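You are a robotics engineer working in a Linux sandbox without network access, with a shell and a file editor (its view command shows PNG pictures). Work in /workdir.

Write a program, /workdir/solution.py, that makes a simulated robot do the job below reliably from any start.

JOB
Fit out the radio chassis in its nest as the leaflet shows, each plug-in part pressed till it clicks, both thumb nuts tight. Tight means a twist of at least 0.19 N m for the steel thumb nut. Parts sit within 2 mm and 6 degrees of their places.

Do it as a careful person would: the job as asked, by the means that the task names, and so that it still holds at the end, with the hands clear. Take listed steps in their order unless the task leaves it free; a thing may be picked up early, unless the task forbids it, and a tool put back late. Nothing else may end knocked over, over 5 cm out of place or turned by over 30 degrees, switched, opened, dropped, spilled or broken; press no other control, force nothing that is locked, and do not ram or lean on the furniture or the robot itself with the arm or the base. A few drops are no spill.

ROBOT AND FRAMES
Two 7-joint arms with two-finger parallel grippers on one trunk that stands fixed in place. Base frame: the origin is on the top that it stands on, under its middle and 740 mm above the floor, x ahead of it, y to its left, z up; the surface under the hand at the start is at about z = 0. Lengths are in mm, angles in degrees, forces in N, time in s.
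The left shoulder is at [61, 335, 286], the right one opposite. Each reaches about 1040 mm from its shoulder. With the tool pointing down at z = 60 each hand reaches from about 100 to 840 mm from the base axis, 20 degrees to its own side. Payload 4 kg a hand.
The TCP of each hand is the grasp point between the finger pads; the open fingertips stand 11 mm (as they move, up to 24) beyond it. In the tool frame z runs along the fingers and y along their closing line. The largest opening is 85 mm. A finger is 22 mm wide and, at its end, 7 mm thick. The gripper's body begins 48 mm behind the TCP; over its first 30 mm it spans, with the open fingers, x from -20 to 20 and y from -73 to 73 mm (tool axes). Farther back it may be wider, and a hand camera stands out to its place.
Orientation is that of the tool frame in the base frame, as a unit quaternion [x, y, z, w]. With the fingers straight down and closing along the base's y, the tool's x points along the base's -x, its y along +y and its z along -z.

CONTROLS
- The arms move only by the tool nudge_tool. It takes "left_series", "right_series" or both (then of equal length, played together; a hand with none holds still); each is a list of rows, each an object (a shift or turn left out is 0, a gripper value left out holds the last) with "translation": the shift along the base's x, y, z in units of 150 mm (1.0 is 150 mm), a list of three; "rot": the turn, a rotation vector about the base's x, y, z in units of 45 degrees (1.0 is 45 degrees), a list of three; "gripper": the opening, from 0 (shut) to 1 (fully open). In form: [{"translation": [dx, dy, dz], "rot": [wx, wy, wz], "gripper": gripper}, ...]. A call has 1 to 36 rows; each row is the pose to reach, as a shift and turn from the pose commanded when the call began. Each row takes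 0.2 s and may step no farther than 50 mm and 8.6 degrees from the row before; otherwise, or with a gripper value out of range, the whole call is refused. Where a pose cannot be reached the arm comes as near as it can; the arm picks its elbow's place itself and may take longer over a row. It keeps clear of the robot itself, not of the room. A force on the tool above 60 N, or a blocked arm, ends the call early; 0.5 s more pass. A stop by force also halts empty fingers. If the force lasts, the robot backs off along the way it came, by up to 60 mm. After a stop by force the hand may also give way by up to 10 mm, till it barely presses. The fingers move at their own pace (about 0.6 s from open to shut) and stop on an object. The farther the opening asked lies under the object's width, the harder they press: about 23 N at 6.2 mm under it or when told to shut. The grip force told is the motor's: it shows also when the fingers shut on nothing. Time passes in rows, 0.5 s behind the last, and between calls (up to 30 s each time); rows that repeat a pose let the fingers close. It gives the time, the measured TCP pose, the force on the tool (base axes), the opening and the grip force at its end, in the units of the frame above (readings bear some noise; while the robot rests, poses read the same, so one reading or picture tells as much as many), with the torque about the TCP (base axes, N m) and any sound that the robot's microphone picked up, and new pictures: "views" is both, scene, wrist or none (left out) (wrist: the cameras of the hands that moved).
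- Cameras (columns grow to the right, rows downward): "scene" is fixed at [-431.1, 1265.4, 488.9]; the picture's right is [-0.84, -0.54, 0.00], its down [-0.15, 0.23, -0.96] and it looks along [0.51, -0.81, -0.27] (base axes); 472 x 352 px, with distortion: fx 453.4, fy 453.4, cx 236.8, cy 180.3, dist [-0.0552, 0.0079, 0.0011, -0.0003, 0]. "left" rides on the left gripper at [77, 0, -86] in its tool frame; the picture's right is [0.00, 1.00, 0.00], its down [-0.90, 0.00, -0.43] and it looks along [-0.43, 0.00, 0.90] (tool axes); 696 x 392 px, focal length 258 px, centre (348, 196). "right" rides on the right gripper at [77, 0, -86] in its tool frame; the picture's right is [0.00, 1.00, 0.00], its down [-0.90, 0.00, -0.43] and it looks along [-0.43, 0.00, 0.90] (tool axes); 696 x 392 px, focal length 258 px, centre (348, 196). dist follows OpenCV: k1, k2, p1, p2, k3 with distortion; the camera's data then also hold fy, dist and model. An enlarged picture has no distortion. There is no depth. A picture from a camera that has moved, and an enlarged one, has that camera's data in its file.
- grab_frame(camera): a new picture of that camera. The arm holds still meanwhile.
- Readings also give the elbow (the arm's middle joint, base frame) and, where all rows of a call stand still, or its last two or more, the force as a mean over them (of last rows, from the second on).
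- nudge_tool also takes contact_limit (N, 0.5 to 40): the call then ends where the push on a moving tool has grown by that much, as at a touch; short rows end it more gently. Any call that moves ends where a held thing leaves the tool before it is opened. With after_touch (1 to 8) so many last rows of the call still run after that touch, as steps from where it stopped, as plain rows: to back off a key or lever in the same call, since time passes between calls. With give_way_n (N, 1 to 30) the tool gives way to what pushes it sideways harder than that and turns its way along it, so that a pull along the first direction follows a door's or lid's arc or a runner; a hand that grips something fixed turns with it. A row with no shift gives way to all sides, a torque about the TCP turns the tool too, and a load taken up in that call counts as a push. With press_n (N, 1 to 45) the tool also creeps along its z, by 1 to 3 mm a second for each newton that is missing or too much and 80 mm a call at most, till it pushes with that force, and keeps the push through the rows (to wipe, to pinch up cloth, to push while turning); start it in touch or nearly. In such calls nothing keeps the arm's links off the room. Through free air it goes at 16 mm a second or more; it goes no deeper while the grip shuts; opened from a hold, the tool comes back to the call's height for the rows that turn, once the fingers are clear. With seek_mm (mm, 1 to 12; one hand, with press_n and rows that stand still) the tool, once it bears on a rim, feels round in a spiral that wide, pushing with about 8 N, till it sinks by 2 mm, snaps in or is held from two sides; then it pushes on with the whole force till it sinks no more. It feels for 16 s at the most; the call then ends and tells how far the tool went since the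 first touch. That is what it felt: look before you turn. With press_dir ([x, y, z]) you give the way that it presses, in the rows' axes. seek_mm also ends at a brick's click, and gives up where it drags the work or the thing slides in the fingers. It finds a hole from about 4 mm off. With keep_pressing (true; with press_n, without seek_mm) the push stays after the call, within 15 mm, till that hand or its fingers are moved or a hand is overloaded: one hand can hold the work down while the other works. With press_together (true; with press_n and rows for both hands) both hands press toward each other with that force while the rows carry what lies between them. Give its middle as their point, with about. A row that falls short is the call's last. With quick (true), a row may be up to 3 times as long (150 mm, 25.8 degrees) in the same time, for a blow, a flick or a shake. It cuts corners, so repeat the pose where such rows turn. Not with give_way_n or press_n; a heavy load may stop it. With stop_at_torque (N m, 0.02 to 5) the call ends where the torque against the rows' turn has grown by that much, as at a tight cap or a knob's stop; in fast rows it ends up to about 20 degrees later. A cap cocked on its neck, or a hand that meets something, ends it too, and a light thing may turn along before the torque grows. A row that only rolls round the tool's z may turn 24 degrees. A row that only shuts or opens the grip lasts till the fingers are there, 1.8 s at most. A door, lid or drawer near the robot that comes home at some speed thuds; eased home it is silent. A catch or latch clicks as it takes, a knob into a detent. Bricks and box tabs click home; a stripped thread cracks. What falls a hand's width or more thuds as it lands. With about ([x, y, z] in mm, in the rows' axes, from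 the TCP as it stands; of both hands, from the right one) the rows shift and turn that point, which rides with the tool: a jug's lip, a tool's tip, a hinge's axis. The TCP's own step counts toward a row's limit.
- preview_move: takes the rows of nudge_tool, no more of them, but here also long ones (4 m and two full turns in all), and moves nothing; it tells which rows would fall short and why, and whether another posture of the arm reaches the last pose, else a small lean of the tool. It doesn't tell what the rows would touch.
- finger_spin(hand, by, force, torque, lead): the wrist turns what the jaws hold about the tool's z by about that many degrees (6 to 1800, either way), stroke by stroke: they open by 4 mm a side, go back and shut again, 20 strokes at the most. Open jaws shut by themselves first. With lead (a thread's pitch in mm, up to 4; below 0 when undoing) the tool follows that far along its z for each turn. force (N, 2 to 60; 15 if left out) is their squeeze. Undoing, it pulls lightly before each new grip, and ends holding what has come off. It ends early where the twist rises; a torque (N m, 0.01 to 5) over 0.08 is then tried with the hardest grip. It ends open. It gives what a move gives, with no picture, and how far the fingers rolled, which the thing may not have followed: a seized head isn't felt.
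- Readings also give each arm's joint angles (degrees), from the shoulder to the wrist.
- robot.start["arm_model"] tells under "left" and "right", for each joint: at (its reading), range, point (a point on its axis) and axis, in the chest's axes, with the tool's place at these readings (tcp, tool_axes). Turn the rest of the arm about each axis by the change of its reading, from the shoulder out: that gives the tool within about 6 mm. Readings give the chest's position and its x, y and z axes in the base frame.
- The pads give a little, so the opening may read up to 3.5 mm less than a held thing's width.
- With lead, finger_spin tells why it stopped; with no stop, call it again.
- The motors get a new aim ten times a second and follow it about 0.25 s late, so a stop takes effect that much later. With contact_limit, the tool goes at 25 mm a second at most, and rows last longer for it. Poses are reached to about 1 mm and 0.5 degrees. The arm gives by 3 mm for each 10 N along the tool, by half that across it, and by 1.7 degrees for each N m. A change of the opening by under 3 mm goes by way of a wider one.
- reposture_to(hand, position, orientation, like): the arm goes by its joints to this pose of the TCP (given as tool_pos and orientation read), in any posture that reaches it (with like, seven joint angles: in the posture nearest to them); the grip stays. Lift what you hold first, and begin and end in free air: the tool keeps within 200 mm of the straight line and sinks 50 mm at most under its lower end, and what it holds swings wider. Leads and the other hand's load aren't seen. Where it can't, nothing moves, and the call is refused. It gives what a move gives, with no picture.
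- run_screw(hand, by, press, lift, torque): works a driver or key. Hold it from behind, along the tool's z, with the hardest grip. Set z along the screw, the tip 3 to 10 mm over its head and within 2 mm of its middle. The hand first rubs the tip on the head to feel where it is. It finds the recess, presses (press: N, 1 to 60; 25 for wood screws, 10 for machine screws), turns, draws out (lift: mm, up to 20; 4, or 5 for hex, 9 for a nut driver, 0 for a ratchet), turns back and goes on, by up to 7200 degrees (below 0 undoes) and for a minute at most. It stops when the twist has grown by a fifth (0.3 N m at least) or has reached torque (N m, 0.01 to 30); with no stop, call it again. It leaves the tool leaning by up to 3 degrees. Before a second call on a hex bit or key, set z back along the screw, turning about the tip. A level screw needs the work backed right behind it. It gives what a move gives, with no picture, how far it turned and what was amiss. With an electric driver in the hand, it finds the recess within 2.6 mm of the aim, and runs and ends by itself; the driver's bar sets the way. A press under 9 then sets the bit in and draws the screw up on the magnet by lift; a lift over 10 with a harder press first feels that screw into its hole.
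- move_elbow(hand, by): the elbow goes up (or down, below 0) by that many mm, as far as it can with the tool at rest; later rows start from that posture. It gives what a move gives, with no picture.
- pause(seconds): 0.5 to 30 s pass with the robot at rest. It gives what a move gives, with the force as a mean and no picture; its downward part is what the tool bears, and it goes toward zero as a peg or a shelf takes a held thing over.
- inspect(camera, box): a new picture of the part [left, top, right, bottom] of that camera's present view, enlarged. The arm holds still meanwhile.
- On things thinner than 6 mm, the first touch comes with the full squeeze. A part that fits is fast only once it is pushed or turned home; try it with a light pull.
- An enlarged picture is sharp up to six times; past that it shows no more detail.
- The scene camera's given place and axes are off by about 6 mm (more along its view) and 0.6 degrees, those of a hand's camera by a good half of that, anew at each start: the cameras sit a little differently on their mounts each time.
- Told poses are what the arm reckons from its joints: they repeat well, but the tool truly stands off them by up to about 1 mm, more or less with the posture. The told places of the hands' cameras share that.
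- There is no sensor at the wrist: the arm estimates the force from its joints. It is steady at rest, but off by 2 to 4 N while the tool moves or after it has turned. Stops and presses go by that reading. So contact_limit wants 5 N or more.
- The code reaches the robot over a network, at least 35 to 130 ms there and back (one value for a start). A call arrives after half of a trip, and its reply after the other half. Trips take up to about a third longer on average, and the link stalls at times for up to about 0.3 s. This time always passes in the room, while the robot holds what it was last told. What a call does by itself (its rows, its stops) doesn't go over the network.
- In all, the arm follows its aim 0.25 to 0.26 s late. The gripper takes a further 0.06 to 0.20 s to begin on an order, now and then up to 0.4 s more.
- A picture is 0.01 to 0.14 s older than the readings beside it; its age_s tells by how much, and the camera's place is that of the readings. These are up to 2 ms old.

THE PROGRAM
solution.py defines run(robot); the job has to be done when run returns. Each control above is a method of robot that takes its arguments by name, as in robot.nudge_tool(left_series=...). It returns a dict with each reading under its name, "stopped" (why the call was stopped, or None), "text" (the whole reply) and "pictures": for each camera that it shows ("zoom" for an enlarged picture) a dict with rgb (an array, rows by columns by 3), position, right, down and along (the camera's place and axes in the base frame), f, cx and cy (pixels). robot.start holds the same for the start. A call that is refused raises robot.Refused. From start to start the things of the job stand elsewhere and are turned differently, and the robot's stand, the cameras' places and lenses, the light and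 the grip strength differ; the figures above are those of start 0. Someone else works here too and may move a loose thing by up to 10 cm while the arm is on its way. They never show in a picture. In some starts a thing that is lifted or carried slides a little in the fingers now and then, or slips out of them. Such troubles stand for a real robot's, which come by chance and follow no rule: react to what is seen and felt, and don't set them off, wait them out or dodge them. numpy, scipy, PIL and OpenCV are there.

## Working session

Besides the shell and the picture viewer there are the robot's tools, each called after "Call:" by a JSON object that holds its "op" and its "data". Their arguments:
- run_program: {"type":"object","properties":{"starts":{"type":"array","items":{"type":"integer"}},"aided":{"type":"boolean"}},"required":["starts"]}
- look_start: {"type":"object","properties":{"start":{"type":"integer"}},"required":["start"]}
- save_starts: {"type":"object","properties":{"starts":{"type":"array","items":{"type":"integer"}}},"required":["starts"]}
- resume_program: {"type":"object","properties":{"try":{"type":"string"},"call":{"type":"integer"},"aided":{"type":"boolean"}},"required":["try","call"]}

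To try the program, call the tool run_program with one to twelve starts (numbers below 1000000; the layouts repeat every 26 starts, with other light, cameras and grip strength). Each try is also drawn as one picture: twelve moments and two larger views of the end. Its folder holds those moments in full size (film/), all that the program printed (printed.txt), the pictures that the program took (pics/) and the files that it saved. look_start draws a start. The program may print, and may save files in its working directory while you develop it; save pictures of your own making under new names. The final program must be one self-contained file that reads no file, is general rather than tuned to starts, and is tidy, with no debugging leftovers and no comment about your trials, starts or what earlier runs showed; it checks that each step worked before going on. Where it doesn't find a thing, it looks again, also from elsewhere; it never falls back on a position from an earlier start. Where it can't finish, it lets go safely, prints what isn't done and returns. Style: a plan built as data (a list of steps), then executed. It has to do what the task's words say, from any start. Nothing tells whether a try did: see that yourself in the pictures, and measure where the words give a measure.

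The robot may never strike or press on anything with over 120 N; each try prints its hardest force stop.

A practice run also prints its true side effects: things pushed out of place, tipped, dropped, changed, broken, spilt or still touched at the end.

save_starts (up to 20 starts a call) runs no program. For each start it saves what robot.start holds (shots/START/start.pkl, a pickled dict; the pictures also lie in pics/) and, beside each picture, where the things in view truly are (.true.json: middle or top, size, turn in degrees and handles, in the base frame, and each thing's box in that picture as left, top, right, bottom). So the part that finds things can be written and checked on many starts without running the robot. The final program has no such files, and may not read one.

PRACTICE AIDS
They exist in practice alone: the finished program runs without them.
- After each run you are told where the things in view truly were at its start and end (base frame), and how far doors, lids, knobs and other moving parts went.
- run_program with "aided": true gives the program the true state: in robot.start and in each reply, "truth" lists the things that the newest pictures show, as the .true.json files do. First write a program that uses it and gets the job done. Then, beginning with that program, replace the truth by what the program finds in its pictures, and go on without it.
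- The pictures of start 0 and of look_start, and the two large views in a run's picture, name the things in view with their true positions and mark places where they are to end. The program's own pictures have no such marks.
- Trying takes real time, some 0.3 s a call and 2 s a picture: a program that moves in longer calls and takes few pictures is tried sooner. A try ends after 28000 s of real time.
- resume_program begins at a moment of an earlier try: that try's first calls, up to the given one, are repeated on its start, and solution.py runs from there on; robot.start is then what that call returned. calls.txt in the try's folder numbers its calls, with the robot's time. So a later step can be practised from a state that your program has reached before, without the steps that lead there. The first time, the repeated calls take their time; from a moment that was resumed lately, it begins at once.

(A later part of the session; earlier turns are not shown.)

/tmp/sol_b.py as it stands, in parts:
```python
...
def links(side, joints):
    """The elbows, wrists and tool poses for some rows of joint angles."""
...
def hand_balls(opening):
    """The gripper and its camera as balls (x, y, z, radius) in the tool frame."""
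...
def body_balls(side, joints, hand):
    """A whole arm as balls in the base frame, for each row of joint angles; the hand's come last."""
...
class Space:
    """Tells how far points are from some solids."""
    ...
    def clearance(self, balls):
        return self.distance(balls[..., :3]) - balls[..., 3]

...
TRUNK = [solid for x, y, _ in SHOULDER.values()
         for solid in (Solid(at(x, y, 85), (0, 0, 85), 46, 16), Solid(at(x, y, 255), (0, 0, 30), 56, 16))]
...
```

```bash
cd /workdir; cat dev/lg.sh; for r in runs/028_*; do echo == $r; grep -E "TROUBLE|REFUSED|travel trouble|PRESS|examine" $r/log.txt | cut -c1-200; done
```

```text
#!/bin/bash
grep -v '^\S* \S*       \|kept' /workdir/runs/$1/log.txt | sed 's/[()]//g; s/\([0-9]\.[0-9][0-9]\)[0-9]*/\1/g; s/  */ /g' | cut -c1-${2:-190}
== runs/028_start135
[296 #148] examine silver tuner 4 views 0.4779287561667111 (([0., 0., 1.]), ([ 299.63, -332.48,   15.  ])) was [0. 0. 1.] [ 300.23 -332.09   15.  ]
[438 #207] examine gold shield can 4 views 0.4924991021500631 (([0., 0., 1.]), ([ 153.16, -411.75,    8.  ])) was [0. 0. 1.] [ 153.   -412.13    8.  ]
[526 #241] examine black heat sink 4 views 0.4577013116311439 (([0., 0., 1.]), ([ 481.58, -193.44,   13.  ])) was [0. 0. 1.] [ 481.96 -193.29   13.  ]
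[619 #287]    REFUSED reposture_to [137.4227251365692, 39.91019579394079, 210.03448097944295] [75.0, 6.1525888600133385, 0.0, 119.65280358078962, 0.0, 54.19460755919698, 0.0] it found no way there; no
[619 #287] travel trouble 50 the robot refused a move: it found no way there; nothing moved
[622 #288]    REFUSED reposture_to [137.4227251365692, 39.91019579394079, 210.03448097944295] [75.0, 6.1525888600133385, 0.0, 119.65280358078962, 0.0, 54.19460755919698, 0.0] it found no way there; no
[622 #288] travel trouble 200 the robot refused a move: it found no way there; nothing moved
[622 #288] TROUBLE the robot refused a move: it found no way there; nothing moved
[685 #315] examine orange relay 4 views 0.6955912499392347 (([0., 0., 1.]), ([ 127.53, -287.68,   11.  ])) was [0. 0. 1.] [ 127.73 -286.58   11.  ]
[738 #334]    REFUSED reposture_to [-43.866899574865826, 210.97829372678027, 719.1326114309352] [92.30146807351665, 1.1613135132217618, -1.031865955574209, 58.97657793805785, -15.912301100667586, 59.2
[738 #334] travel trouble 50 the robot refused a move: it found no way there; nothing moved
[877 #399] TROUBLE the white spacer slipped out of the fingers
[919 #420] examine white spacer 4 views 0.8694425225493877 (([0., 0., 1.]), ([375.87, 334.3 ,  15.5 ])) was [0. 0. 1.] [376.51 334.17  15.5 ]
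[982 #449]    REFUSED reposture_to [349.5682738927324, 407.4595576723095, 209.98251688277512] [-15.0, 6.1525888600133385, 0.0, 119.65280358078962, 0.0, 54.19460755919698, 0.0] it found no way there; n
[982 #449] travel trouble 50 the robot refused a move: it found no way there; nothing moved
[982 #449]    REFUSED reposture_to [349.5682738927324, 407.4595576723095, 209.98251688277512] [-15.0, 6.1525888600133385, 0.0, 119.65280358078962, 0.0, 54.19460755919698, 0.0] it found no way there; n
[982 #449] travel trouble 200 the robot refused a move: it found no way there; nothing moved
[982 #449] TROUBLE the robot refused a move: it found no way there; nothing moved
[1012 #468]    REFUSED reposture_to [349.46615806121036, 407.43935672067045, 209.97646843152162] [-15.0, 6.1525888600133385, 0.0, 119.65280358078962, 0.0, 54.19460755919698, 0.0] it found no way there
[1012 #468] travel trouble 50 the robot refused a move: it found no way there; nothing moved
[1026 #471]    REFUSED reposture_to [349.46615806121036, 407.43935672067045, 209.97646843152162] [-15.0, 6.1525888600133385, 0.0, 119.65280358078962, 0.0, 54.19460755919698, 0.0] it found no way there
[1026 #471] travel trouble 200 the robot refused a move: it found no way there; nothing moved
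[1026 #471] TROUBLE the robot refused a move: it found no way there; nothing moved
== runs/028_start138
[119 #49]    REFUSED reposture_to [-143.6580404587932, 164.77539395185798, 738.8080968375428] [145.22425051969117, 23.312810802882396, 18.753669521941955, 20.7330201450643, 40.88922155700715, 97.54652
[119 #49] travel trouble 50 the robot refused a move: it found no way there; nothing moved
[134 #51]    REFUSED reposture_to [263.282687274317, 54.779745160972794, 344.2418138694368] [65.24976512773125, 21.71518532283784, 0.08981945985134229, 72.7992896149636, 4.381036962648924, 91.75556081
[134 #51] travel trouble 200 the robot refused a move: it found no way there; nothing moved
[139 #55]    REFUSED reposture_to [299.0534892332841, 85.34576953621624, 399.7765818144247] [60.0, 23.544864762907224, -0.0, 59.376318964803204, -0.0, 97.0788162722896, 0.0] it found no way there; not
[139 #55] travel trouble 50 the robot refused a move: it found no way there; nothing moved
[139 #55] travel trouble 200 there is no free way for the arm
[139 #55]    REFUSED reposture_to [183.28663088249385, 133.29797233843846, 399.77658181442456] [75.0, 23.544864762907224, -0.0, 59.376318964803204, -0.0, 97.0788162722896, -80.0] it found no way there
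[139 #55] travel trouble 50 the robot refused a move: it found no way there; nothing moved
[349 #161]    REFUSED reposture_to [-334.7395838563476, 104.14556381973983, 699.6115411433444] [131.0186779343092, 14.19574782484697, 0.619889690208654, 36.18815948240157, -3.281874958988186, 78.39015
[349 #161] travel trouble 50 the robot refused a move: it found no way there; nothing moved
[349 #161]    REFUSED reposture_to [-366.04554339495894, 92.76603688103472, 731.4230771913176] [108.57851243838368, 7.703938455257182, -18.136208405508413, 54.51375431147203, -24.98798036759172, 55.95
[349 #161] travel trouble 200 the robot refused a move: it found no way there; nothing moved
[349 #161] TROUBLE the robot refused a move: it found no way there; nothing moved
[355 #165]    REFUSED reposture_to [-454.09517547018913, -48.74949209144256, 644.6022677424219] [111.25540427875703, 19.72454967033793, -40.51992821129252, 44.6365158199592, -17.50392795737089, 77.393
[355 #165] travel trouble 50 the robot refused a move: it found no way there; nothing moved
[355 #165]    REFUSED reposture_to [-365.97066979584463, 92.95245220401793, 732.1730758326621] [108.56218590777145, 7.7692445777061625, -18.136208405508413, 54.31783594412509, -25.004306898203968, 56.
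[355 #165] travel trouble 200 the robot refused a move: it found no way there; nothing moved
[355 #165] TROUBLE the robot refused a move: it found no way there; nothing moved
[789 #391] examine steel thumb nut 4 views 0.717705814352376 (([0., 0., 1.]), ([ 138.85, -185.39,    8.5 ])) was [0. 0. 1.] [ 139.04 -184.62    8.5 ]
[799 #393]    REFUSED reposture_to [-248.45719061407132, 64.42431309702876, 870.3513996850065] [76.77384930085542, 1.2539680432597986, -37.44846487042426, 40.00173525189423, -26.458910721892426, 66.61
[799 #393] travel trouble 50 the robot refused a move: it found no way there; nothing moved
[1057 #429]    REFUSED reposture_to [-244.82771354122775, 198.71365205421074, 828.7126354535764] [132.59716666100874, 3.1030073883024194, 8.44773874798835, 60.30394515448768, 18.09197671812874, 31.223
[1057 #429] travel trouble 50 the robot refused a move: it found no way there; nothing moved
[1057 #429]    REFUSED reposture_to [-443.6675800285417, 23.329066173450816, 718.8657948279034] [113.01250136594561, 26.963114203368363, -30.065852164918205, 25.39004784672655, -28.457187605171853, 82
[1057 #429] travel trouble 200 the robot refused a move: it found no way there; nothing moved
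[1057 #429] TROUBLE the robot refused a move: it found no way there; nothing moved
[1062 #433]    REFUSED reposture_to [-405.37483077477225, 70.08646068152294, 689.7418871668197] [100.21479721056266, 25.61579773523298, -47.65343482326794, 34.199942649994895, -13.775511257922219, 77.
[1062 #433] travel trouble 50 the robot refused a move: it found no way there; nothing moved
[1062 #433]    REFUSED reposture_to [-405.37483077477225, 70.08646068152294, 689.7418871668197] [100.21479721056266, 25.61579773523298, -47.65343482326794, 34.199942649994895, -13.775511257922219, 77.
[1062 #433] travel trouble 200 the robot refused a move: it found no way there; nothing moved
[1062 #433] TROUBLE the robot refused a move: it found no way there; nothing moved
[1074 #438]    REFUSED reposture_to [-419.9307153822999, -21.926448885355867, 666.0965548463554] [107.0658672210851, 19.246778027577967, -42.29180391679814, 40.420471786775664, -15.109928879067636, 81
[1074 #438] travel trouble 50 the robot refused a move: it found no way there; nothing moved
[1074 #438]    REFUSED reposture_to [-383.3301924039122, 40.509815823147385, 704.2338200908234] [95.91243371603815, 16.261172718397507, -45.85215221927193, 43.144449137191394, -15.38546642690698, 73.5
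[1074 #438] travel trouble 200 the robot refused a move: it found no way there; nothing moved
[1074 #438] TROUBLE the robot refused a move: it found no way there; nothing moved
[1080 #442]    REFUSED reposture_to [-382.9671223228431, 40.54065891804942, 705.240857520168] [95.95376704937148, 16.343839385064168, -45.85215221927193, 42.85511580385806, -15.38546642690698, 73.7238
[1080 #442] travel trouble 50 the robot refused a move: it found no way there; nothing moved
[1080 #442]    REFUSED reposture_to [-382.9671223228431, 40.54065891804942, 705.240857520168] [95.95376704937148, 16.343839385064168, -45.85215221927193, 42.85511580385806, -15.38546642690698, 73.7238
[1080 #442] travel trouble 200 the robot refused a move: it found no way there; nothing moved
[1080 #442] TROUBLE the robot refused a move: it found no way there; nothing moved
[1088 #446]    REFUSED reposture_to [-382.3106210176567, 40.462663730787106, 707.2238505057551] [96.07776704937149, 16.426506051730836, -45.8108188859386, 42.35911580385807, -15.302799760240308, 74.05
[1088 #446] travel trouble 50 the robot refused a move: it found no way there; nothing moved
[1088 #446]    REFUSED reposture_to [-382.3106210176567, 40.462663730787106, 707.2238505057551] [96.07776704937149, 16.426506051730836, -45.8108188859386, 42.35911580385807, -15.302799760240308, 74.05
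[1088 #446] travel trouble 200 the robot refused a move: it found no way there; nothing moved
[1088 #446] TROUBLE the robot refused a move: it found no way there; nothing moved
[1095 #450]    REFUSED reposture_to [-381.6821430919014, 40.894853129841344, 708.6898925496737] [96.24310038270481, 16.591839385064173, -45.72815221927194, 41.821782470524724, -15.220133093573647, 74.
[1095 #450] travel trouble 50 the robot refused a move: it found no way there; nothing moved
[1095 #450]    REFUSED reposture_to [-381.6821430919014, 40.894853129841344, 708.6898925496737] [96.24310038270481, 16.591839385064173, -45.72815221927194, 41.821782470524724, -15.220133093573647, 74.
[1095 #450] travel trouble 200 the robot refused a move: it found no way there; nothing moved
[1095 #450] TROUBLE the robot refused a move: it found no way there; nothing moved
[1103 #454]    REFUSED reposture_to [-381.5245593252163, 41.0139679076839, 709.3123518600506] [96.40843371603815, 16.71583938506417, -45.6868188859386, 41.47556239901417, -15.096133093573645, 74.68096
[1103 #454] travel trouble 50 the robot refused a move: it found no way there; nothing moved
[1103 #454]    REFUSED reposture_to [-381.5245593252163, 41.0139679076839, 709.3123518600506] [96.40843371603815, 16.71583938506417, -45.6868188859386, 41.47556239901417, -15.096133093573645, 74.68096
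[1103 #454] travel trouble 200 the robot refused a move: it found no way there; nothing moved
[1103 #454] TROUBLE the robot refused a move: it found no way there; nothing moved
[1110 #458]    REFUSED reposture_to [-327.772711411347, 107.46147086821014, 650.1161677857058] [93.23257627026321, 17.260794170507392, -40.38022716418092, 45.74184866081363, -11.906053871747265, 75.36
[1110 #458] travel trouble 50 the robot refused a move: it found no way there; nothing moved
[1110 #458]    REFUSED reposture_to [-327.772711411347, 107.46147086821014, 650.1161677857058] [93.23257627026321, 17.260794170507392, -40.38022716418092, 45.74184866081363, -11.906053871747265, 75.36
[1110 #458] travel trouble 200 the robot refused a move: it found no way there; nothing moved
[1110 #458] TROUBLE the robot refused a move: it found no way there; nothing moved
[1118 #462]    REFUSED reposture_to [-392.8722123462775, 69.57566141089666, 826.7487400635498] [105.44859202065543, 26.865741958305073, -30.77568216137301, 17.066666666666666, -35.863808897322265, 77.
[1118 #462] travel trouble 50 the robot refused a move: it found no way there; nothing moved
[1118 #462]    REFUSED reposture_to [-392.8722123462775, 69.57566141089666, 826.7487400635498] [105.44859202065543, 26.865741958305073, -30.77568216137301, 17.066666666666666, -35.863808897322265, 77.
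[1118 #462] travel trouble 200 the robot refused a move: it found no way there; nothing moved
[1118 #462] TROUBLE the robot refused a move: it found no way there; nothing moved
[1126 #466]    REFUSED reposture_to [-44.09401260911594, 178.36436951686647, 626.940090517971] [117.339733051852, 7.885268071278402, 8.319454472380967, 51.80883271212, 14.271617179392141, 82.283038963
[1126 #466] travel trouble 50 the robot refused a move: it found no way there; nothing moved
[1126 #466]    REFUSED reposture_to [-44.09401260911594, 178.36436951686647, 626.940090517971] [117.339733051852, 7.885268071278402, 8.319454472380967, 51.80883271212, 14.271617179392141, 82.283038963
[1126 #466] travel trouble 200 the robot refused a move: it found no way there; nothing moved
[1126 #466] TROUBLE the robot refused a move: it found no way there; nothing moved
[1134 #470]    REFUSED reposture_to [-45.968607839317386, 179.34505278717424, 628.3176701010766] [117.68259019470915, 8.260125214135543, 8.444406853333344, 51.090570802671024, 14.459045750820714, 82.6
[1134 #470] travel trouble 50 the robot refused a move: it found no way there; nothing moved
[1134 #470]    REFUSED reposture_to [-45.968607839317386, 179.34505278717424, 628.3176701010766] [117.68259019470915, 8.260125214135543, 8.444406853333344, 51.090570802671024, 14.459045750820714, 82.6
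[1134 #470] travel trouble 200 the robot refused a move: it found no way there; nothing moved
[1134 #470] TROUBLE the robot refused a move: it found no way there; nothing moved
== runs/028_start142
[254 #123] TROUBLE the grey speaker connector was not between the fingers
[308 #149] examine grey speaker connector 4 views 0.6629890572932076 (([0., 0., 1.]), ([390.48, 262.09,  12.  ])) was [-0. -0. -1.] [389.58 262.42  12.  ]
[493 #242] PRESS 12 0.10656843392536075 ['snap']
[577 #282]    REFUSED reposture_to [-289.32199949027694, -240.04071007667912, 783.9350584244377] [110.72076371403755, 25.926390093999185, -37.771532405320684, 16.714621874566195, 26.087680620963887, 7
[577 #282] travel trouble 50 the robot refused a move: it found no way there; nothing moved
[811 #374] TROUBLE the white spacer slipped out of the fingers
[969 #451] examine white spacer 4 views 0.20110130854648123 (([0., 1., 0.]), ([152.9 , 132.98,   7.  ])) was [0. 1. 0.] [151.23 131.35   7.  ]
== runs/028_start143
[109 #61] examine green main board 0 views 1.0 (([0., 0., 1.]), ([359.49, 405.6 ,  22.78])) was [0. 0. 1.] [359.49 405.6   22.78]
[361 #196] examine black heat sink 4 views 0.4359992963652136 (([0., 0., 1.]), ([ 330.67, -379.69,   13.  ])) was [0. 0. 1.] [ 331.73 -379.58   13.  ]
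[377 #199]    REFUSED reposture_to [-229.69529418939578, -252.81693550660287, 209.86795141226187] [165.0, 6.152588860013395, -0.0, 119.65280358078962, -0.0, 54.19460755919698, -100.0] it found no way 
< truncated lines 118-173 >
...258428096037, 16.168096656466584, -10.203422844981656, 52.47373524695714, -14.478581221304466, 51
[498 #222] travel trouble 50 the robot refused a move: it found no way there; nothing moved
[503 #223]    REFUSED reposture_to [-191.56813931390352, 216.70774214181972, 1004.4978053129436] [93.15164734597639, 9.22692953001826, -21.83577892431021, 46.04458901054005, -32.82033999316007, 14.504
[503 #223] travel trouble 200 the robot refused a move: it found no way there; nothing moved
[503 #223] TROUBLE the robot refused a move: it found no way there; nothing moved
[584 #259] examine black heat sink 4 views 0.5698572836950941 (([0., 0., 1.]), ([ 156.14, -203.74,   13.  ])) was [0. 0. 1.] [ 156.85 -203.7    13.  ]
[637 #278]    REFUSED reposture_to [-78.93978781209054, 90.62932585264957, 726.18859625322] [102.73346270375134, 1.1596763427365104, -0.531034985211086, 40.89777816252081, -7.051610761284916, 91.75791
[637 #278] travel trouble 50 the robot refused a move: it found no way there; nothing moved
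[642 #279]    REFUSED reposture_to [-40.9221708388395, 195.75465597551388, 747.5316116764516] [84.72042555961835, 5.791785326964839, -10.583077218502385, 42.877025997433584, -11.605622870071304, 74.65
[642 #279] travel trouble 200 the robot refused a move: it found no way there; nothing moved
[642 #279] TROUBLE the robot refused a move: it found no way there; nothing moved
[761 #337]    REFUSED reposture_to [-279.84031674585356, 181.09544558351604, 880.9525666016011] [99.6106823412145, 20.70991214064325, -26.813339532054126, 17.668893008199323, -16.627444353660152, 66.4
[761 #337] travel trouble 50 the robot refused a move: it found no way there; nothing moved
[1159 #443]    REFUSED reposture_to [-244.43603876705643, 199.53997316053062, 828.6076742100184] [132.63798298753937, 3.0948441229962973, 8.549779564314882, 60.31481250142646, 18.006262432414456, 31.2
[1159 #443] travel trouble 50 the robot refused a move: it found no way there; nothing moved
== runs/028_start148
[125 #57]    REFUSED reposture_to [-277.85154918034743, 206.74481108061616, 858.3043293249226] [129.57738497916998, 14.218822068339707, 32.55574815569408, 38.2983207973447, -48.00244777973987, 53.0929
[125 #57] travel trouble 50 the robot refused a move: it found no way there; nothing moved
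[125 #57]    REFUSED reposture_to [-431.71279312425395, 139.39094880686386, 824.2269767065044] [135.87663979316616, 23.58837104491127, 27.001071313876018, 23.124444019153074, -44.03734606618873, 61.90
[125 #57] travel trouble 200 the robot refused a move: it found no way there; nothing moved
[253 #117]    REFUSED reposture_to [-389.0281965267208, 153.03955453229204, 731.8530315907705] [127.45830325243716, 13.298656069550894, -3.079389074411532, 48.39282478573993, -8.154386330020857, 49.95
[253 #117] travel trouble 50 the robot refused a move: it found no way there; nothing moved
[261 #118]    REFUSED reposture_to [-337.4772901294744, 176.56317271477712, 682.975754994422] [122.64608982068096, 14.152102396228749, -6.056872155665874, 47.67849621254225, -1.2170468353117148, 59.10
[261 #118] travel trouble 200 the robot refused a move: it found no way there; nothing moved
[261 #118] TROUBLE the robot refused a move: it found no way there; nothing moved
[271 #123]    REFUSED reposture_to [-285.65457892077245, 276.143448024885, 841.7209009453405] [100.3434083208318, 29.49153279466207, -70.62184194102102, 19.749570426362084, 50.80364962474963, 59.12729
[271 #123] travel trouble 50 the robot refused a move: it found no way there; nothing moved
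[280 #124]    REFUSED reposture_to [54.464385279637526, 247.96656441394458, 905.4308362131541] [129.6505152553053, 15.41347618563375, 27.340055537576628, 33.35974820995869, 48.797371147570246, 59.5204
[280 #124] travel trouble 200 the robot refused a move: it found no way there; nothing moved
[280 #124] TROUBLE the robot refused a move: it found no way there; nothing moved
[287 #129]    REFUSED reposture_to [300.5183805367845, 84.83256030752204, 399.7664966438554] [60.0, 23.544864762907224, -0.0, 59.376318964803204, -0.0, 97.0788162722896, -80.8] it found no way there; 
[287 #129] travel trouble 50 the robot refused a move: it found no way there; nothing moved
[291 #130]    REFUSED reposture_to [88.847915723484, 249.0890849574333, 803.1041872779465] [114.39975186630778, 18.462870946544506, 12.237619222042188, 25.536872630399145, 38.773376764320275, 79.07017
[291 #130] travel trouble 200 the robot refused a move: it found no way there; nothing moved
[291 #130] TROUBLE the robot refused a move: it found no way there; nothing moved
[297 #134]    REFUSED reposture_to [184.75152218599428, 132.78476310974426, 399.7664966438554] [75.0, 23.544864762907224, -0.0, 59.376318964803204, -0.0, 97.0788162722896, 0.0] it found no way there; 
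[297 #134] travel trouble 50 the robot refused a move: it found no way there; nothing moved
[302 #135]    REFUSED reposture_to [39.622548206394114, 232.2637702413927, 681.0853798608408] [135.40393718603744, 16.21020246464412, 43.21726219838831, 43.60660216558598, 16.806661681495054, 78.00166
[302 #135] travel trouble 200 the robot refused a move: it found no way there; nothing moved
[302 #135] TROUBLE the robot refused a move: it found no way there; nothing moved
[308 #139]    REFUSED reposture_to [184.75152218599425, 132.78476310974426, 399.7664966438554] [75.0, 23.544864762907224, -0.0, 59.376318964803204, -0.0, 97.0788162722896, -67.0404572904873] it found 
[308 #139] travel trouble 50 the robot refused a move: it found no way there; nothing moved
[534 #246] examine black heat sink 4 views 0.43151132930874464 (([0., 0., 1.]), ([108.17,  52.64,  13.  ])) was [0. 0. 1.] [108.38  52.35  13.  ]
== runs/028_start149
[88 #30]    REFUSED reposture_to [-499.87001477539786, -117.95138441454867, 1003.6076036836993] [143.9383397056243, 8.06079457519101, -19.461654524208377, 47.07814902307914, 6.058745802490341, 12.3629
[88 #30] travel trouble 50 the robot refused a move: it found no way there; nothing moved
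[196 #94]    REFUSED reposture_to [-133.9999574992118, 277.7289238334745, 710.3710137832381] [121.4882030400615, 21.137092009958046, 12.281824504202577, 28.90372331915772, 11.092996408298934, 75.82460
[196 #94] travel trouble 50 the robot refused a move: it found no way there; nothing moved
[325 #159]    REFUSED reposture_to [-203.6891712543076, 191.58017892292622, 689.5044502493867] [145.38091359884683, 23.341899248936624, 34.061631607115075, 25.970768618972045, 10.579800314808612, 89.0
[325 #159] travel trouble 50 the robot refused a move: it found no way there; nothing moved
[325 #159]    REFUSED reposture_to [-208.96584831825058, 203.54015923869142, 854.2892084108316] [102.19749822351363, -0.5391010149967695, -12.981215363627225, 69.47846105330056, -11.57781649682805, 14
[325 #159] travel trouble 200 the robot refused a move: it found no way there; nothing moved
[325 #159] TROUBLE the robot refused a move: it found no way there; nothing moved
[334 #164]    REFUSED reposture_to [-334.02848642400306, 105.32172246935698, 699.754436939074] [131.0186779343092, 14.19574782484697, 0.619889690208654, 36.18815948240157, -3.281874958988186, 78.39015
[334 #164] travel trouble 50 the robot refused a move: it found no way there; nothing moved
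[394 #187]    REFUSED reposture_to [79.28079713832754, -127.84474425038084, 508.9730898472635] [166.363482780403, 48.432887389532205, 40.69557963864036, 140.0, 59.332976084657396, 111.0, 85.3494395612
[394 #187] travel trouble 50 the robot refused a move: it found no way there; nothing moved
[466 #220] examine black heat sink 4 views 0.4735092623061769 (([0., 0., 1.]), ([ 190.76, -370.84,   13.  ])) was [0. 0. 1.] [ 190.54 -370.8    13.  ]
[478 #222]    REFUSED reposture_to [-443.2861560621728, 162.65359491924855, 643.9402885294995] [146.41636174480482, 23.590942728090813, 21.792168260072145, 40.63730498736642, -12.900623676079277, 60.1
[478 #222] travel trouble 50 the robot refused a move: it found no way there; nothing moved
== runs/028_start150
[295 #143]    REFUSED reposture_to [-279.2522235285113, 222.9700574975777, 697.091539653571] [89.2811559178999, 9.972163264707863, -37.73098410674961, 62.97131121869671, 3.743220412888034, 38.83694573
[295 #143] travel trouble 50 the robot refused a move: it found no way there; nothing moved
[299 #144]    REFUSED reposture_to [-266.04557240775273, 150.23250226723758, 713.3263042739437] [92.77538717980404, 10.808022413566906, -42.35934101067719, 45.9220254315397, 9.933948877707877, 68.7364
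[299 #144] travel trouble 200 the robot refused a move: it found no way there; nothing moved
[299 #144] TROUBLE the robot refused a move: it found no way there; nothing moved
[343 #168] PRESS 12 0.3038813133040179 ['snap']
[358 #172] travel trouble 50 the arm did not reach its posture: stopped (right hand): the arm was blocked (forearm on something outside); the commanded pose is now the measured one
[358 #172] TROUBLE the arm did not reach its posture: stopped (right hand): the arm was blocked (forearm on something outside); the commanded pose is now the measured one
[400 #195] travel trouble 50 the arm did not reach its posture: stopped (right hand): the arm was blocked (forearm on something outside); the commanded pose is now the measured one
[400 #195] TROUBLE the arm did not reach its posture: stopped (right hand): the arm was blocked (forearm on something outside); the commanded pose is now the measured one
[432 #216] travel trouble 50 the arm did not reach its posture: stopped (right hand): the arm was blocked (forearm on something outside); the commanded pose is now the measured one
[457 #226] examine black heat sink 3 views 0.5120405115524169 (([0., 0., 1.]), ([ 333.02, -215.34,   13.  ])) was [0. 0. 1.] [ 334.25 -214.88   13.  ]
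[597 #301] PRESS 12 -0.6466982629037901 ['snap']
[606 #304]    REFUSED reposture_to [-243.7559948706678, -30.708195819125663, 764.7378182962818] [118.85117273518023, -0.5770272144207556, -13.06575416856022, 37.491883340889686, -4.718012792340773, 91
[606 #304] travel trouble 50 the robot refused a move: it found no way there; nothing moved
[606 #304]    REFUSED reposture_to [-133.45375693367066, 110.88618103463, 815.154942466135] [80.91784245659196, 14.594832468587779, -84.10974844616076, 19.651601910626646, 48.37530258546856, 96.523582
[606 #304] travel trouble 200 the robot refused a move: it found no way there; nothing moved
[606 #304] TROUBLE the robot refused a move: it found no way there; nothing moved
[767 #391] examine steel thumb nut 4 views 0.7282424872387552 (([0., 0., 1.]), ([ 362.94, -112.7 ,    8.5 ])) was [0. 0. 1.] [ 365.49 -112.44    8.5 ]
== runs/028_start153
[372 #182] examine silver tuner 4 views 0.5513792443415324 (([0., 0., 1.]), ([ 163.81, -163.51,   15.  ])) was [0. 0. 1.] [ 164.08 -161.86   15.  ]
[466 #228] examine gold shield can 4 views 0.5991064999738692 (([0., 0., 1.]), ([116.05, 127.87,   8.  ])) was [0. 0. 1.] [118.58 131.25   8.  ]
[556 #278]    REFUSED reposture_to [-229.81648324129898, 152.76737747481377, 780.1854078563371] [103.40584763986877, 12.168832902512687, -24.559795545642476, 30.305946042057016, 3.701353127285477, 77.
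[556 #278] travel trouble 50 the robot refused a move: it found no way there; nothing moved
[556 #278]    REFUSED reposture_to [190.70093560049338, -272.8493305703812, 360.54053301088527] [122.01602063444128, -2.9956348784855904, 13.036952439163548, 128.35455629655047, 28.381304765494853, 10
[556 #278] travel trouble 200 the robot refused a move: it found no way there; nothing moved
[556 #278] TROUBLE the robot refused a move: it found no way there; nothing moved
== runs/028_start154
[117 #63] examine green main board 0 views 1.0 (([0., 0., 1.]), ([266.89, 338.73,  25.51])) was [0. 0. 1.] [266.89 338.73  25.51]
[374 #192]    REFUSED reposture_to [-289.53606048460557, 195.82052968385074, 677.4597754586148] [140.69191021432547, 22.282069531141733, 22.285660239479206, 30.064756523695603, 3.1442388062908293, 78.
[374 #192] travel trouble 50 the robot refused a move: it found no way there; nothing moved
[374 #192]    REFUSED reposture_to [-322.0940814126371, 108.23233742704161, 665.8082127941657] [116.7102676789356, 10.35244258426046, -7.946360012200248, 49.75363003243385, -14.975877554670541, 70.424
[374 #192] travel trouble 200 the robot refused a move: it found no way there; nothing moved
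[374 #192] TROUBLE the robot refused a move: it found no way there; nothing moved
== runs/028_start155
[138 #70] examine green main board 0 views 1.0 (([0., 0., 1.]), ([262.75, 183.2 ,  22.29])) was [0. 0. 1.] [262.75 183.2   22.29]
[527 #253] examine black heat sink 4 views 0.44887917964952717 (([0., 0., 1.]), ([ 406.87, -458.29,   13.  ])) was [0. 0. 1.] [ 407.6  -457.52   13.  ]
[595 #289]    REFUSED reposture_to [-237.25053529522313, -311.75738213921164, 821.4635256966217] [94.6277447531225, 16.610801394369204, -23.632295413363792, 51.00206598290701, -14.200830750804855, 23.
[595 #289] travel trouble 50 the robot refused a move: it found no way there; nothing moved
[595 #289]    REFUSED reposture_to [-165.27868126893387, -114.3773652460804, 910.0090298384176] [122.30137506087225, -0.33646198246758985, 18.9843094302052, 40.53571384961606, -26.16459700442562, 59.7
[595 #289] travel trouble 200 the robot refused a move: it found no way there; nothing moved
[595 #289] TROUBLE the robot refused a move: it found no way there; nothing moved
[617 #294]    REFUSED reposture_to [-197.72314997100875, -313.61482034160133, 706.8752204096903] [85.31156919110536, 17.187106048426646, -22.83528571916436, 55.85128781088534, -30.925490790856678, 40.
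[617 #294] travel trouble 50 the robot refused a move: it found no way there; nothing moved
[656 #307]    REFUSED reposture_to [108.86537161839259, -119.05793309438515, 307.8863940288174] [73.27603858584119, -2.520652854314929, -19.45687353028666, 126.65555016432934, 45.92007275671095, 18.48
[656 #307] travel trouble 50 the robot refused a move: it found no way there; nothing moved
[681 #311]    REFUSED reposture_to [228.42762163660964, -80.65056512680202, 180.03373339254912] [53.020458396713096, 13.557031183754532, -7.938336261782629, 133.07839487197248, 88.56552931895177, -9.3
[681 #311] travel trouble 200 the robot refused a move: it found no way there; nothing moved
[681 #311] TROUBLE the robot refused a move: it found no way there; nothing moved
[702 #318]    REFUSED reposture_to [270.98578708780815, -220.80919644224855, 123.49991475456838] [80.27956236102216, 36.00095909116291, 0.0, 111.51771338522695, -85.100432333963, -21.89532202469934, 5
[702 #318] travel trouble 50 the robot refused a move: it found no way there; nothing moved
[703 #319]    REFUSED reposture_to [270.98578708780815, -220.80919644224855, 123.49991475456838] [80.27956236102216, 36.00095909116291, 0.0, 111.51771338522695, -85.100432333963, -21.89532202469934, 5
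[703 #319] travel trouble 200 the robot refused a move: it found no way there; nothing moved
```

```bash
cd /workdir; sed -i 's/s.r.Refused as e:\n//' dev/wrap.py; grep -n -B12 -A8 "\[119 #49\] travel" runs/028_start138/log.txt | sed 's/\([0-9]\.[0-9]\)[0-9]*/\1/g; s/  */ /g' | cut -c1-230; echo; grep -B14 -A6 "\[358 #172\] travel" runs/028_start150/log.txt | sed 's/\([0-9]\.[0-9]\)[0-9]*/\1/g; s/  */ /g' | cut -c1-230
```

```text
52-[99 #44] kept 011_blob
53-[99 #45] identify [433.1 39.6 10. ] [('steel th', (0.7)), ('grey spe', (0.1)), ('silver t', (0.0)), ('white sp', (0.0))]
54-[99 #45] kept 012_blob
55-[99 #46] identify [424.0 314.0 10. ] [('white sp', (0.9)), ('grey spe', (0.2)), ('silver t', (0.1)), ('steel th', (0.0))]
56-[99 #46] kept 013_blob
57-[99 #47] identify [104.7 14.5 10. ] [('red blad', (0.8))]
58-[99 #47] kept 014_blob
59-[99 #48] identify [57.9 -4.1 10. ] []
60-[99 #48] kept 015_blob
61-[99 #48] scan ['green ma', 'brown po', 'blue wir', 'black he', 'green bl']
62-[119 #49] l repos [-45 24 0 59 0 97 100] -> [399.6, 670.1, 399.8] w 85.2 F [-1.8, -0.7, 1.3] [-45 24 0 59 0 97 100] 
63-[119 #49] REFUSED reposture_to [-143.6, 164.7, 738.8] [145.2, 23.3, 18.7, 20.7, 40.8, 97.5, -54.7] it found no way there; nothing moved
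64:[119 #49] travel trouble 50 the robot refused a move: it found no way there; nothing moved
65-[127 #50] l repos [-90 28 0 88 0 64 100] -> [59.9, 810.0, 210.4] w 85.2 F [-1.6, -1.3, 2.0] [-90 28 1 88 0 64 101] 
66-[134 #51] r repos [115 9 -38 31 22 75 -47] -> [-321.1, 54.1, 826.5] w 85.2 F [-1.8, -6.5, -4.4] [119 10 -33 30 21 75 -47] 
67-[134 #51] REFUSED reposture_to [263.2, 54.7, 344.2] [65.2, 21.7, 0.0, 72.7, 4.3, 91.7, 24.6] it found no way there; nothing moved
68-[134 #51] travel trouble 200 the robot refused a move: it found no way there; nothing moved
69-[138 #52] l repos [-40 10 0 90 0 81 160] -> [351.8, 573.9, 339.9] w 85.2 F [-1.5, -0.8, 2.4] [-41 10 -1 90 0 80 160] 
70-[139 #55] identify [215.7 695.7 10. ] [('brown po', (0.6)), ('orange r', (0.3)), ('gold shi', (0.0))]
71-[139 #55] kept 016_blob
72-[139 #55] scan ['green ma', 'blue wir', 'black he', 'green bl']

[334 #162] plug (0, 0) 9 0.2 [-0.0 -0.2] ['snap']
[335 #163] l nudge [ 0. 0. -1.] g=19 lim=None -> [291.9, 193.2, 61.5] w 18.9 F [0.5, 1.3, -1.0] 
[336 #164] l nudge [ 0. 0. 73.0] g=-1 lim=None -> [292.0, 193.2, 134.6] w 18.9 F [0.8, 0.3, -2.1] 
[336 #165] seated silver tuner 3.2 0.7 ['snap']
[336 #165] kept 033_seated
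[338 #166] l nudge [0 0 0] g=0 lim=None -> [292.1, 193.1, 134.5] w 0.0 F [0.7, 0.4, -2.3] 
[339 #167] l nudge [ -0.0 0.2 -46.7 ] g=-1 lim=None -> [291.4, 193.8, 87.6] w 0.0 F [0.7, 0.9, -1.3] 
[343 #168] l nudge [ 0. 0. -26.] g=-1 lim=12 -> [292.6, 193.0, 76.1] w 0.0 F [0.4, -0.7, 0.6] stopped in row 17 (left hand): the force on the tool changed by as much as was asked; the commanded pose now lies on the row's line, as 
[343 #168] PRESS 12 0.3 ['snap']
[345 #169] l nudge [ 0. 0. 60.] g=-1 lim=None -> [291.7, 193.3, 135.8] w 0.0 F [0.0, 0.6, -3.8] 
[345 #169] STEP blue wireless module into its socket right pitch 0 0 cost 3 final True [ 439.0 -249.9 0. ] [0. 0. 1.]
[350 #170] l repos [ -45 24 0 59 0 97 -100] -> [399.0, 669.4, 400.5] w 0.0 F [1.8, -1.0, -0.5] [ -44 23 2 60 -1 97 -100] 
[353 #171] r repos [138 9 0 37 -9 65 -76] -> [-397.6, 20.0, 811.0] w 85.3 F [2.4, 0.9, 2.2] [135 9 -5 37 -7 65 -77] 
[358 #172] r repos [75 24 0 59 0 97 0] -> [-234.7, -70.0, 709.3] w 85.3 F [0.8, 1.6, 0.9] [ 123 -9 -16 55 4 86 -136] stopped (right hand): the arm was blocked (forearm on something outside); the commanded pose is now the measured 
[358 #172] travel trouble 50 the arm did not reach its posture: stopped (right hand): the arm was blocked (forearm on something outside); the commanded pose is now the measured one
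[358 #172] TROUBLE the arm did not reach its posture: stopped (right hand): the arm was blocked (forearm on something outside); the commanded pose is now the measured one
[360 #174] l nudge [0. 0. 3.] g=-1 lim=None -> [399.1, 669.5, 403.1] w 0.0 F [1.4, -2.1, -3.6] the right forearm leant on something, up to 8 N hardest press of base, trunk or arm so far: 90 N stops so far: 1
[362 #176] r nudge [0. 0. 3.] g=-1 lim=None -> [-234.5, -70.6, 712.9] w 85.3 F [1.8, 0.4, 1.1] the right forearm leant on something, up to 8 N hardest press of base, trunk or arm so far: 90 N stops so far: 1
[362 #176] STEP blue wireless module into its socket left pitch 0 0 cost 4 final True [ 439.0 -249.9 0. ] [0. 0. 1.]
[366 #177] l repos [ 15 24 0 59 0 97 -99] -> [523.0, 205.3, 400.5] w 0.0 F [0.5, 1.0, 0.8] [ 15 24 -1 60 0 97 -100] hardest press of base, trunk or arm so far: 90 N stops so far: 1
[368 #178] l repos [ 57 65 0 32 0 83 -76] -> [438.5, -250.3, 114.8] w 0.0 F [0.4, 1.1, -0.8] [ 57 65 0 33 0 82 -76] hardest press of base, trunk or arm so far: 90 N stops so far: 1
```

View /workdir/runs/028_start150/film.png

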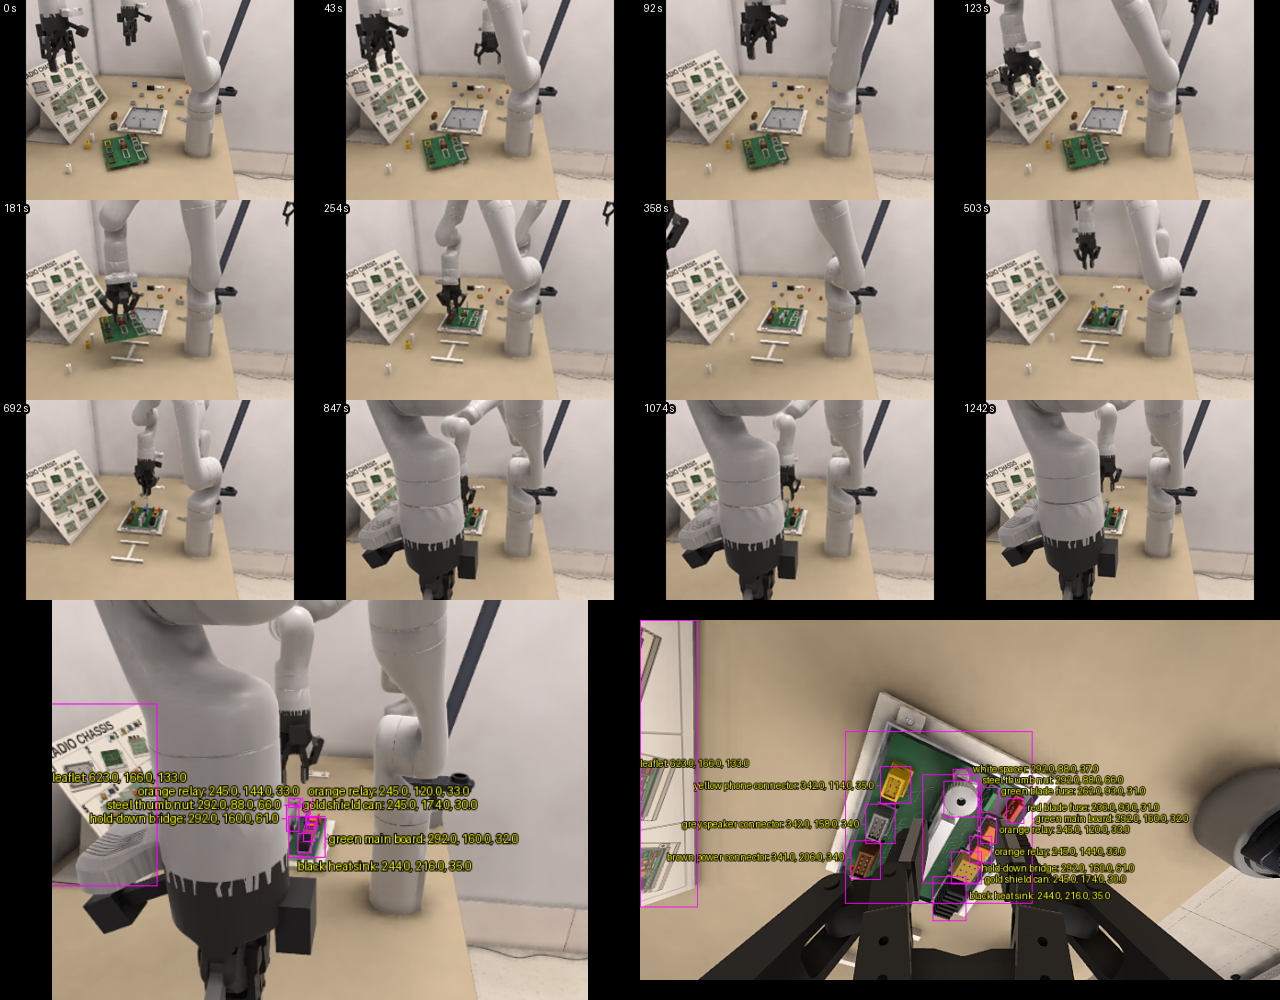

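```bash
cd /workdir; for r in 138 150 147 155; do echo == $r; grep -E " [lr] repos|STEP" runs/028_start$r/log.txt | sed 's/\([0-9]\.[0-9]\)[0-9]*/\1/g; s/  */ /g; s/ w .*//' | cut -c1-130 | head -$([ $r = 155 ] && echo 0 || echo 22); done; grep -l "hardest press of base" runs/028_*/log.txt; grep -c "travel trouble" runs/028_*/log.txt runs/025_*/log.txt
```

```text
== 138
[8 #1] r repos [ 60 26 0 66 0 88 160] -> [310.3, 103.2, 340.0]
[14 #5] r repos [ 64 39 0 76 0 65 136] -> [302.4, 161.3, 169.1]
[20 #8] r repos [64 37 0 80 0 63 46] -> [296.3, 148.6, 170.1]
[27 #11] r repos [ 65 37 0 80 0 63 -46] -> [283.7, 155.0, 169.8]
[34 #14] r repos [ 65 39 0 76 0 65 -136] -> [289.3, 167.2, 169.8]
[48 #17] r repos [ 67 2 -30 132 10 60 -2] -> [80.3, -152.6, 190.2]
[51 #18] r repos [126 5 -29 123 31 85 -25] -> [-3.3, -125.7, 280.4]
[56 #19] r repos [ 150 24 0 59 0 97 -100] -> [-356.6, -90.3, 399.4]
[71 #20] l repos [ 37 10 0 125 0 46 -136] -> [294.8, 150.5, 170.7]
[78 #23] l repos [ 38 8 0 127 0 45 -46] -> [283.7, 158.5, 170.1]
[85 #26] l repos [ 35 8 0 127 0 45 46] -> [291.7, 169.6, 170.0]
[92 #29] l repos [ 35 10 0 125 0 46 136] -> [302.6, 162.0, 170.3]
[98 #32] l repos [ 40 -7 0 107 0 80 160] -> [259.6, 162.6, 340.6]
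[119 #49] l repos [-45 24 0 59 0 97 100] -> [399.6, 670.1, 399.8]
[127 #50] l repos [-90 28 0 88 0 64 100] -> [59.9, 810.0, 210.4]
[134 #51] r repos [115 9 -38 31 22 75 -47] -> [-321.1, 54.1, 826.5]
[138 #52] l repos [-40 10 0 90 0 81 160] -> [351.8, 573.9, 339.9]
[150 #56] l repos [-90 28 0 88 0 64 100] -> [60.0, 810.2, 209.9]
[159 #57] r repos [ 75 24 0 59 0 97 -80] -> [183.1, 133.0, 399.1]
[163 #58] r repos [ 20 10 0 90 0 81 -80] -> [416.5, -201.0, 339.5]
[172 #66] r repos [ 80 46 0 30 0 104 -80] -> [165.0, 270.5, 340.2]
[179 #70] r repos [20 26 0 66 0 88 0] -> [529.0, -159.6, 339.7]
== 150
[9 #1] r repos [ 60 26 0 66 0 88 160] -> [309.8, 103.1, 340.0]
[15 #5] r repos [ 64 39 0 77 0 65 136] -> [298.4, 162.2, 169.5]
[22 #8] r repos [64 37 0 80 0 63 46] -> [292.8, 149.7, 170.2]
[29 #11] r repos [ 66 37 0 80 0 63 -46] -> [280.0, 155.2, 169.8]
[36 #14] r repos [ 66 39 0 77 0 65 -136] -> [285.7, 167.8, 169.5]
[43 #17] r repos [ 60 6 0 120 0 54 -134] -> [210.9, -69.9, 210.1]
[48 #18] r repos [ 165 -13 0 132 0 60 -134] -> [-113.0, -283.8, 229.5]
[50 #19] r repos [ 135 -7 0 96 0 91 -100] -> [-123.0, -146.0, 399.8]
[66 #20] l repos [ 35 10 0 125 0 45 136] -> [300.9, 161.3, 170.3]
[72 #23] l repos [ 35 8 0 127 0 45 46] -> [289.6, 169.7, 169.8]
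[79 #26] l repos [ 38 8 0 127 0 45 -46] -> [281.3, 158.5, 169.6]
[86 #29] l repos [ 38 10 0 125 0 45 -136] -> [293.0, 150.5, 170.6]
[92 #32] l repos [ 0 -7 0 107 0 80 -160] -> [319.7, 330.3, 340.7]
[111 #49] l repos [ 60 46 0 30 0 104 -160] -> [364.2, -198.8, 339.8]
[124 #57] l repos [ 0 28 0 88 0 64 -160] -> [539.3, 330.1, 210.6]
[126 #58] l repos [ -45 28 0 88 0 64 -160] -> [399.3, 669.9, 209.9]
[131 #59] l repos [-135 28 0 88 0 64 -100] -> [-280.2, 669.5, 210.5]
[137 #60] r repos [ 92 -3 -16 89 -5 108 -83] -> [-33.8, -128.0, 427.7]
[139 #61] r repos [ 80 -2 -9 85 -14 110 -73] -> [-3.9, -95.8, 451.0]
[142 #62] r repos [ 80 46 0 30 0 104 -80] -> [167.1, 271.5, 339.5]
[143 #67] STEP board onto the studs, red ring over the red pin left pitch 0 0 cost 10 final True [316.5 383.8 12.7] [0. 0. 1.]
[151 #68] r repos [101 19 1 18 -5 75 -94] -> [-75.8, 269.5, 818.7]
== 147
[9 #1] r repos [ 60 26 0 66 0 88 160] -> [309.5, 103.1, 340.0]
[14 #5] r repos [ 64 39 0 76 0 65 136] -> [301.7, 161.5, 169.7]
[21 #8] r repos [64 37 0 80 0 63 46] -> [295.1, 148.9, 169.6]
[28 #11] r repos [ 65 37 0 80 0 63 -46] -> [283.3, 155.2, 170.0]
[34 #14] r repos [ 65 39 0 76 0 65 -136] -> [289.1, 168.4, 170.0]
[43 #17] r repos [ 84 11 -18 117 8 73 -89] -> [51.9, -107.5, 218.1]
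[45 #18] r repos [ 85 0 -30 128 9 73 -62] -> [42.3, -188.6, 225.4]
[48 #19] r repos [131 17 -18 115 -1 72 -93] -> [-144.7, -217.9, 197.7]
[51 #20] r repos [ 150 24 0 59 0 97 -100] -> [-357.1, -90.1, 400.1]
[66 #21] l repos [ 35 10 0 125 0 46 136] -> [303.3, 160.8, 169.6]
[73 #24] l repos [ 35 8 0 127 0 45 46] -> [292.3, 168.5, 169.8]
[80 #27] l repos [ 38 8 0 127 0 45 -46] -> [284.1, 157.3, 169.6]
[87 #30] l repos [ 37 10 0 125 0 46 -136] -> [295.2, 149.4, 169.5]
[93 #33] l repos [ 0 -7 0 107 0 80 -160] -> [319.9, 330.0, 340.3]
[112 #48] l repos [ 60 46 0 30 0 104 -160] -> [363.9, -198.3, 339.5]
[122 #58] l repos [ 30 24 0 59 0 97 -160] -> [475.0, 90.5, 400.4]
[127 #59] l repos [-40 10 0 90 0 81 -80] -> [350.1, 574.2, 340.4]
[139 #65] r repos [138 25 -29 48 -15 81 -91] -> [-528.5, -196.3, 531.7]
[144 #66] l repos [-90 28 0 88 0 64 -79] -> [59.6, 809.8, 209.6]
[149 #67] r repos [139 29 -8 29 49 95 -39] -> [-262.7, 188.2, 609.9]
[158 #68] l repos [-100 -7 0 107 0 80 -80] -> [14.4, 585.6, 339.6]
[166 #73] l repos [-60 24 0 59 0 97 -80] -> [300.6, 745.2, 399.4]
== 155
runs/028_start143/log.txt
runs/028_start150/log.txt
runs/028_start135/log.txt:7
runs/028_start138/log.txt:32
runs/028_start142/log.txt:1
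runs/028_start143/log.txt:8
runs/028_start144/log.txt:2
runs/028_start147/log.txt:19
runs/028_start148/log.txt:11
runs/028_start149/log.txt:7
runs/028_start150/log.txt:7
runs/028_start153/log.txt:2
runs/028_start154/log.txt:2
runs/028_start155/log.txt:7
runs/025_start104/log.txt:0
runs/025_start105/log.txt:4
runs/025_start106/log.txt:0
runs/025_start107/log.txt:0
runs/025_start108/log.txt:40
runs/025_start113/log.txt:0
runs/025_start114/log.txt:4
runs/025_start118/log.txt:0
runs/025_start120/log.txt:17
runs/025_start125/log.txt:0
runs/025_start126/log.txt:0
runs/025_start129/log.txt:30
```

```bash
cd /workdir; grep -h "blocked" runs/028_*/log.txt | grep -E "repos|nudge" | sed 's/\([0-9]\.[0-9]\)[0-9]*/\1/g; s/  */ /g' | cut -c1-260; grep -h -B2 "blocked" runs/028_start143/log.txt | grep -E "repos" | sed 's/\([0-9]\.[0-9]\)[0-9]*/\1/g; s/  */ /g' | cut -c1-160; cd dev; cat > t1.py <<'EOF'
from lib import *
import re
for f in sorted(glob.glob('/workdir/runs/0*/log.txt')):
  for l in open(f):
    if 'blocked' in l and 'repos' in l:
        m=re.findall(r'\[([-\d ]+)\] stopped',l)
        if not m: continue
        j=np.array(m[0].split(),float);side='right' if ' r repos' in l else 'left'
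        e,w,t=links(side,j);b=body_balls(side,j,hand_balls(85))[0];c=Space(TRUNK).clearance(b)
        print(f[14:26],side,j,'elbow',e[0].round(),'wrist',w[0].round(),'tcp',t[0,:3,3].round(),c.argmin(),c.min().round(),re.findall(r'blocked \((.*?)\)',l))
EOF
python3 t1.py
```

```text
[587 #298] r repos [119 7 -32 61 -1 64 10] -> [-330.1, 14.4, 855.9] w 10.8 F [0.1, -0.6, -3.5] [ 73 -7 -53 55 -15 47 -7] stopped (right hand): the arm was blocked (forearm on something outside); the commanded pose is now the measured one the right forearm lean
[358 #172] r repos [75 24 0 59 0 97 0] -> [-234.7, -70.0, 709.3] w 85.3 F [0.8, 1.6, 0.9] [ 123 -9 -16 55 4 86 -136] stopped (right hand): the arm was blocked (forearm on something outside); the commanded pose is now the measured one the right forearm leant on
[400 #195] r repos [ 150 -13 0 132 0 60 -136] -> [-235.5, -95.6, 469.0] w 85.3 F [0.1, -1.3, 1.4] [ 132 -9 -10 90 1 74 -133] stopped (right hand): the arm was blocked (forearm on something outside); the commanded pose is now the measured one the right forearm 
[432 #216] r repos [ 150 -13 0 132 0 60 -136] -> [-103.5, -234.6, 235.4] w 85.3 F [0.1, 1.5, 0.7] [ 150 -12 0 131 0 61 -135] stopped (right hand): the arm was blocked (forearm on something outside); the commanded pose is now the measured one the right forearm 
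[581 #296] r repos [55 29 -3 83 1 43 20] -> [403.4, 195.3, 252.5] w 10.8 F [-0.1, 1.6, -1.5] [54 30 -3 83 1 43 20] 
[585 #297] r repos [ 78 15 -27 36 -24 34 -11] -> [-95.0, 285.6, 945.9] w 10.8 F [-0.8, -2.1, -2.9] [ 78 16 -28 36 -24 34 -10] 
[587 #298] r repos [119 7 -32 61 -1 64 10] -> [-330.1, 14.4, 855.9] w 10.8 F [0.1, -0.6, -3.5] [ 73 -7 -53 55 -15 47 -7] stopped (right hand): the arm was block
028_start143 right [ 73.  -7. -53.  55. -15.  47.  -7.] elbow [  45. -379.  703.] wrist [-113. -193.  900.] tcp [-334.   20.  859.] 0 23.0 ['forearm on something outside', 'forearm on something outside']
028_start150 right [ 123.   -9.  -16.   55.    4.   86. -136.] elbow [  96. -385.  701.] wrist [ -81. -243.  917.] tcp [-233.  -69.  711.] 0 23.0 ['forearm on something outside', 'forearm on something outside']
028_start150 right [ 132.   -9.  -10.   90.    1.   74. -133.] elbow [ 104. -379.  701.] wrist [-141. -188.  749.] tcp [-236.  -98.  469.] 0 23.0 ['forearm on something outside', 'forearm on something outside']
028_start150 right [ 150.  -12.    0.  131.    0.   61. -135.] elbow [ 136. -374.  697.] wrist [-102. -236.  544.] tcp [-102. -236.  235.] 0 23.0 ['forearm on something outside', 'forearm on something outside']
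```

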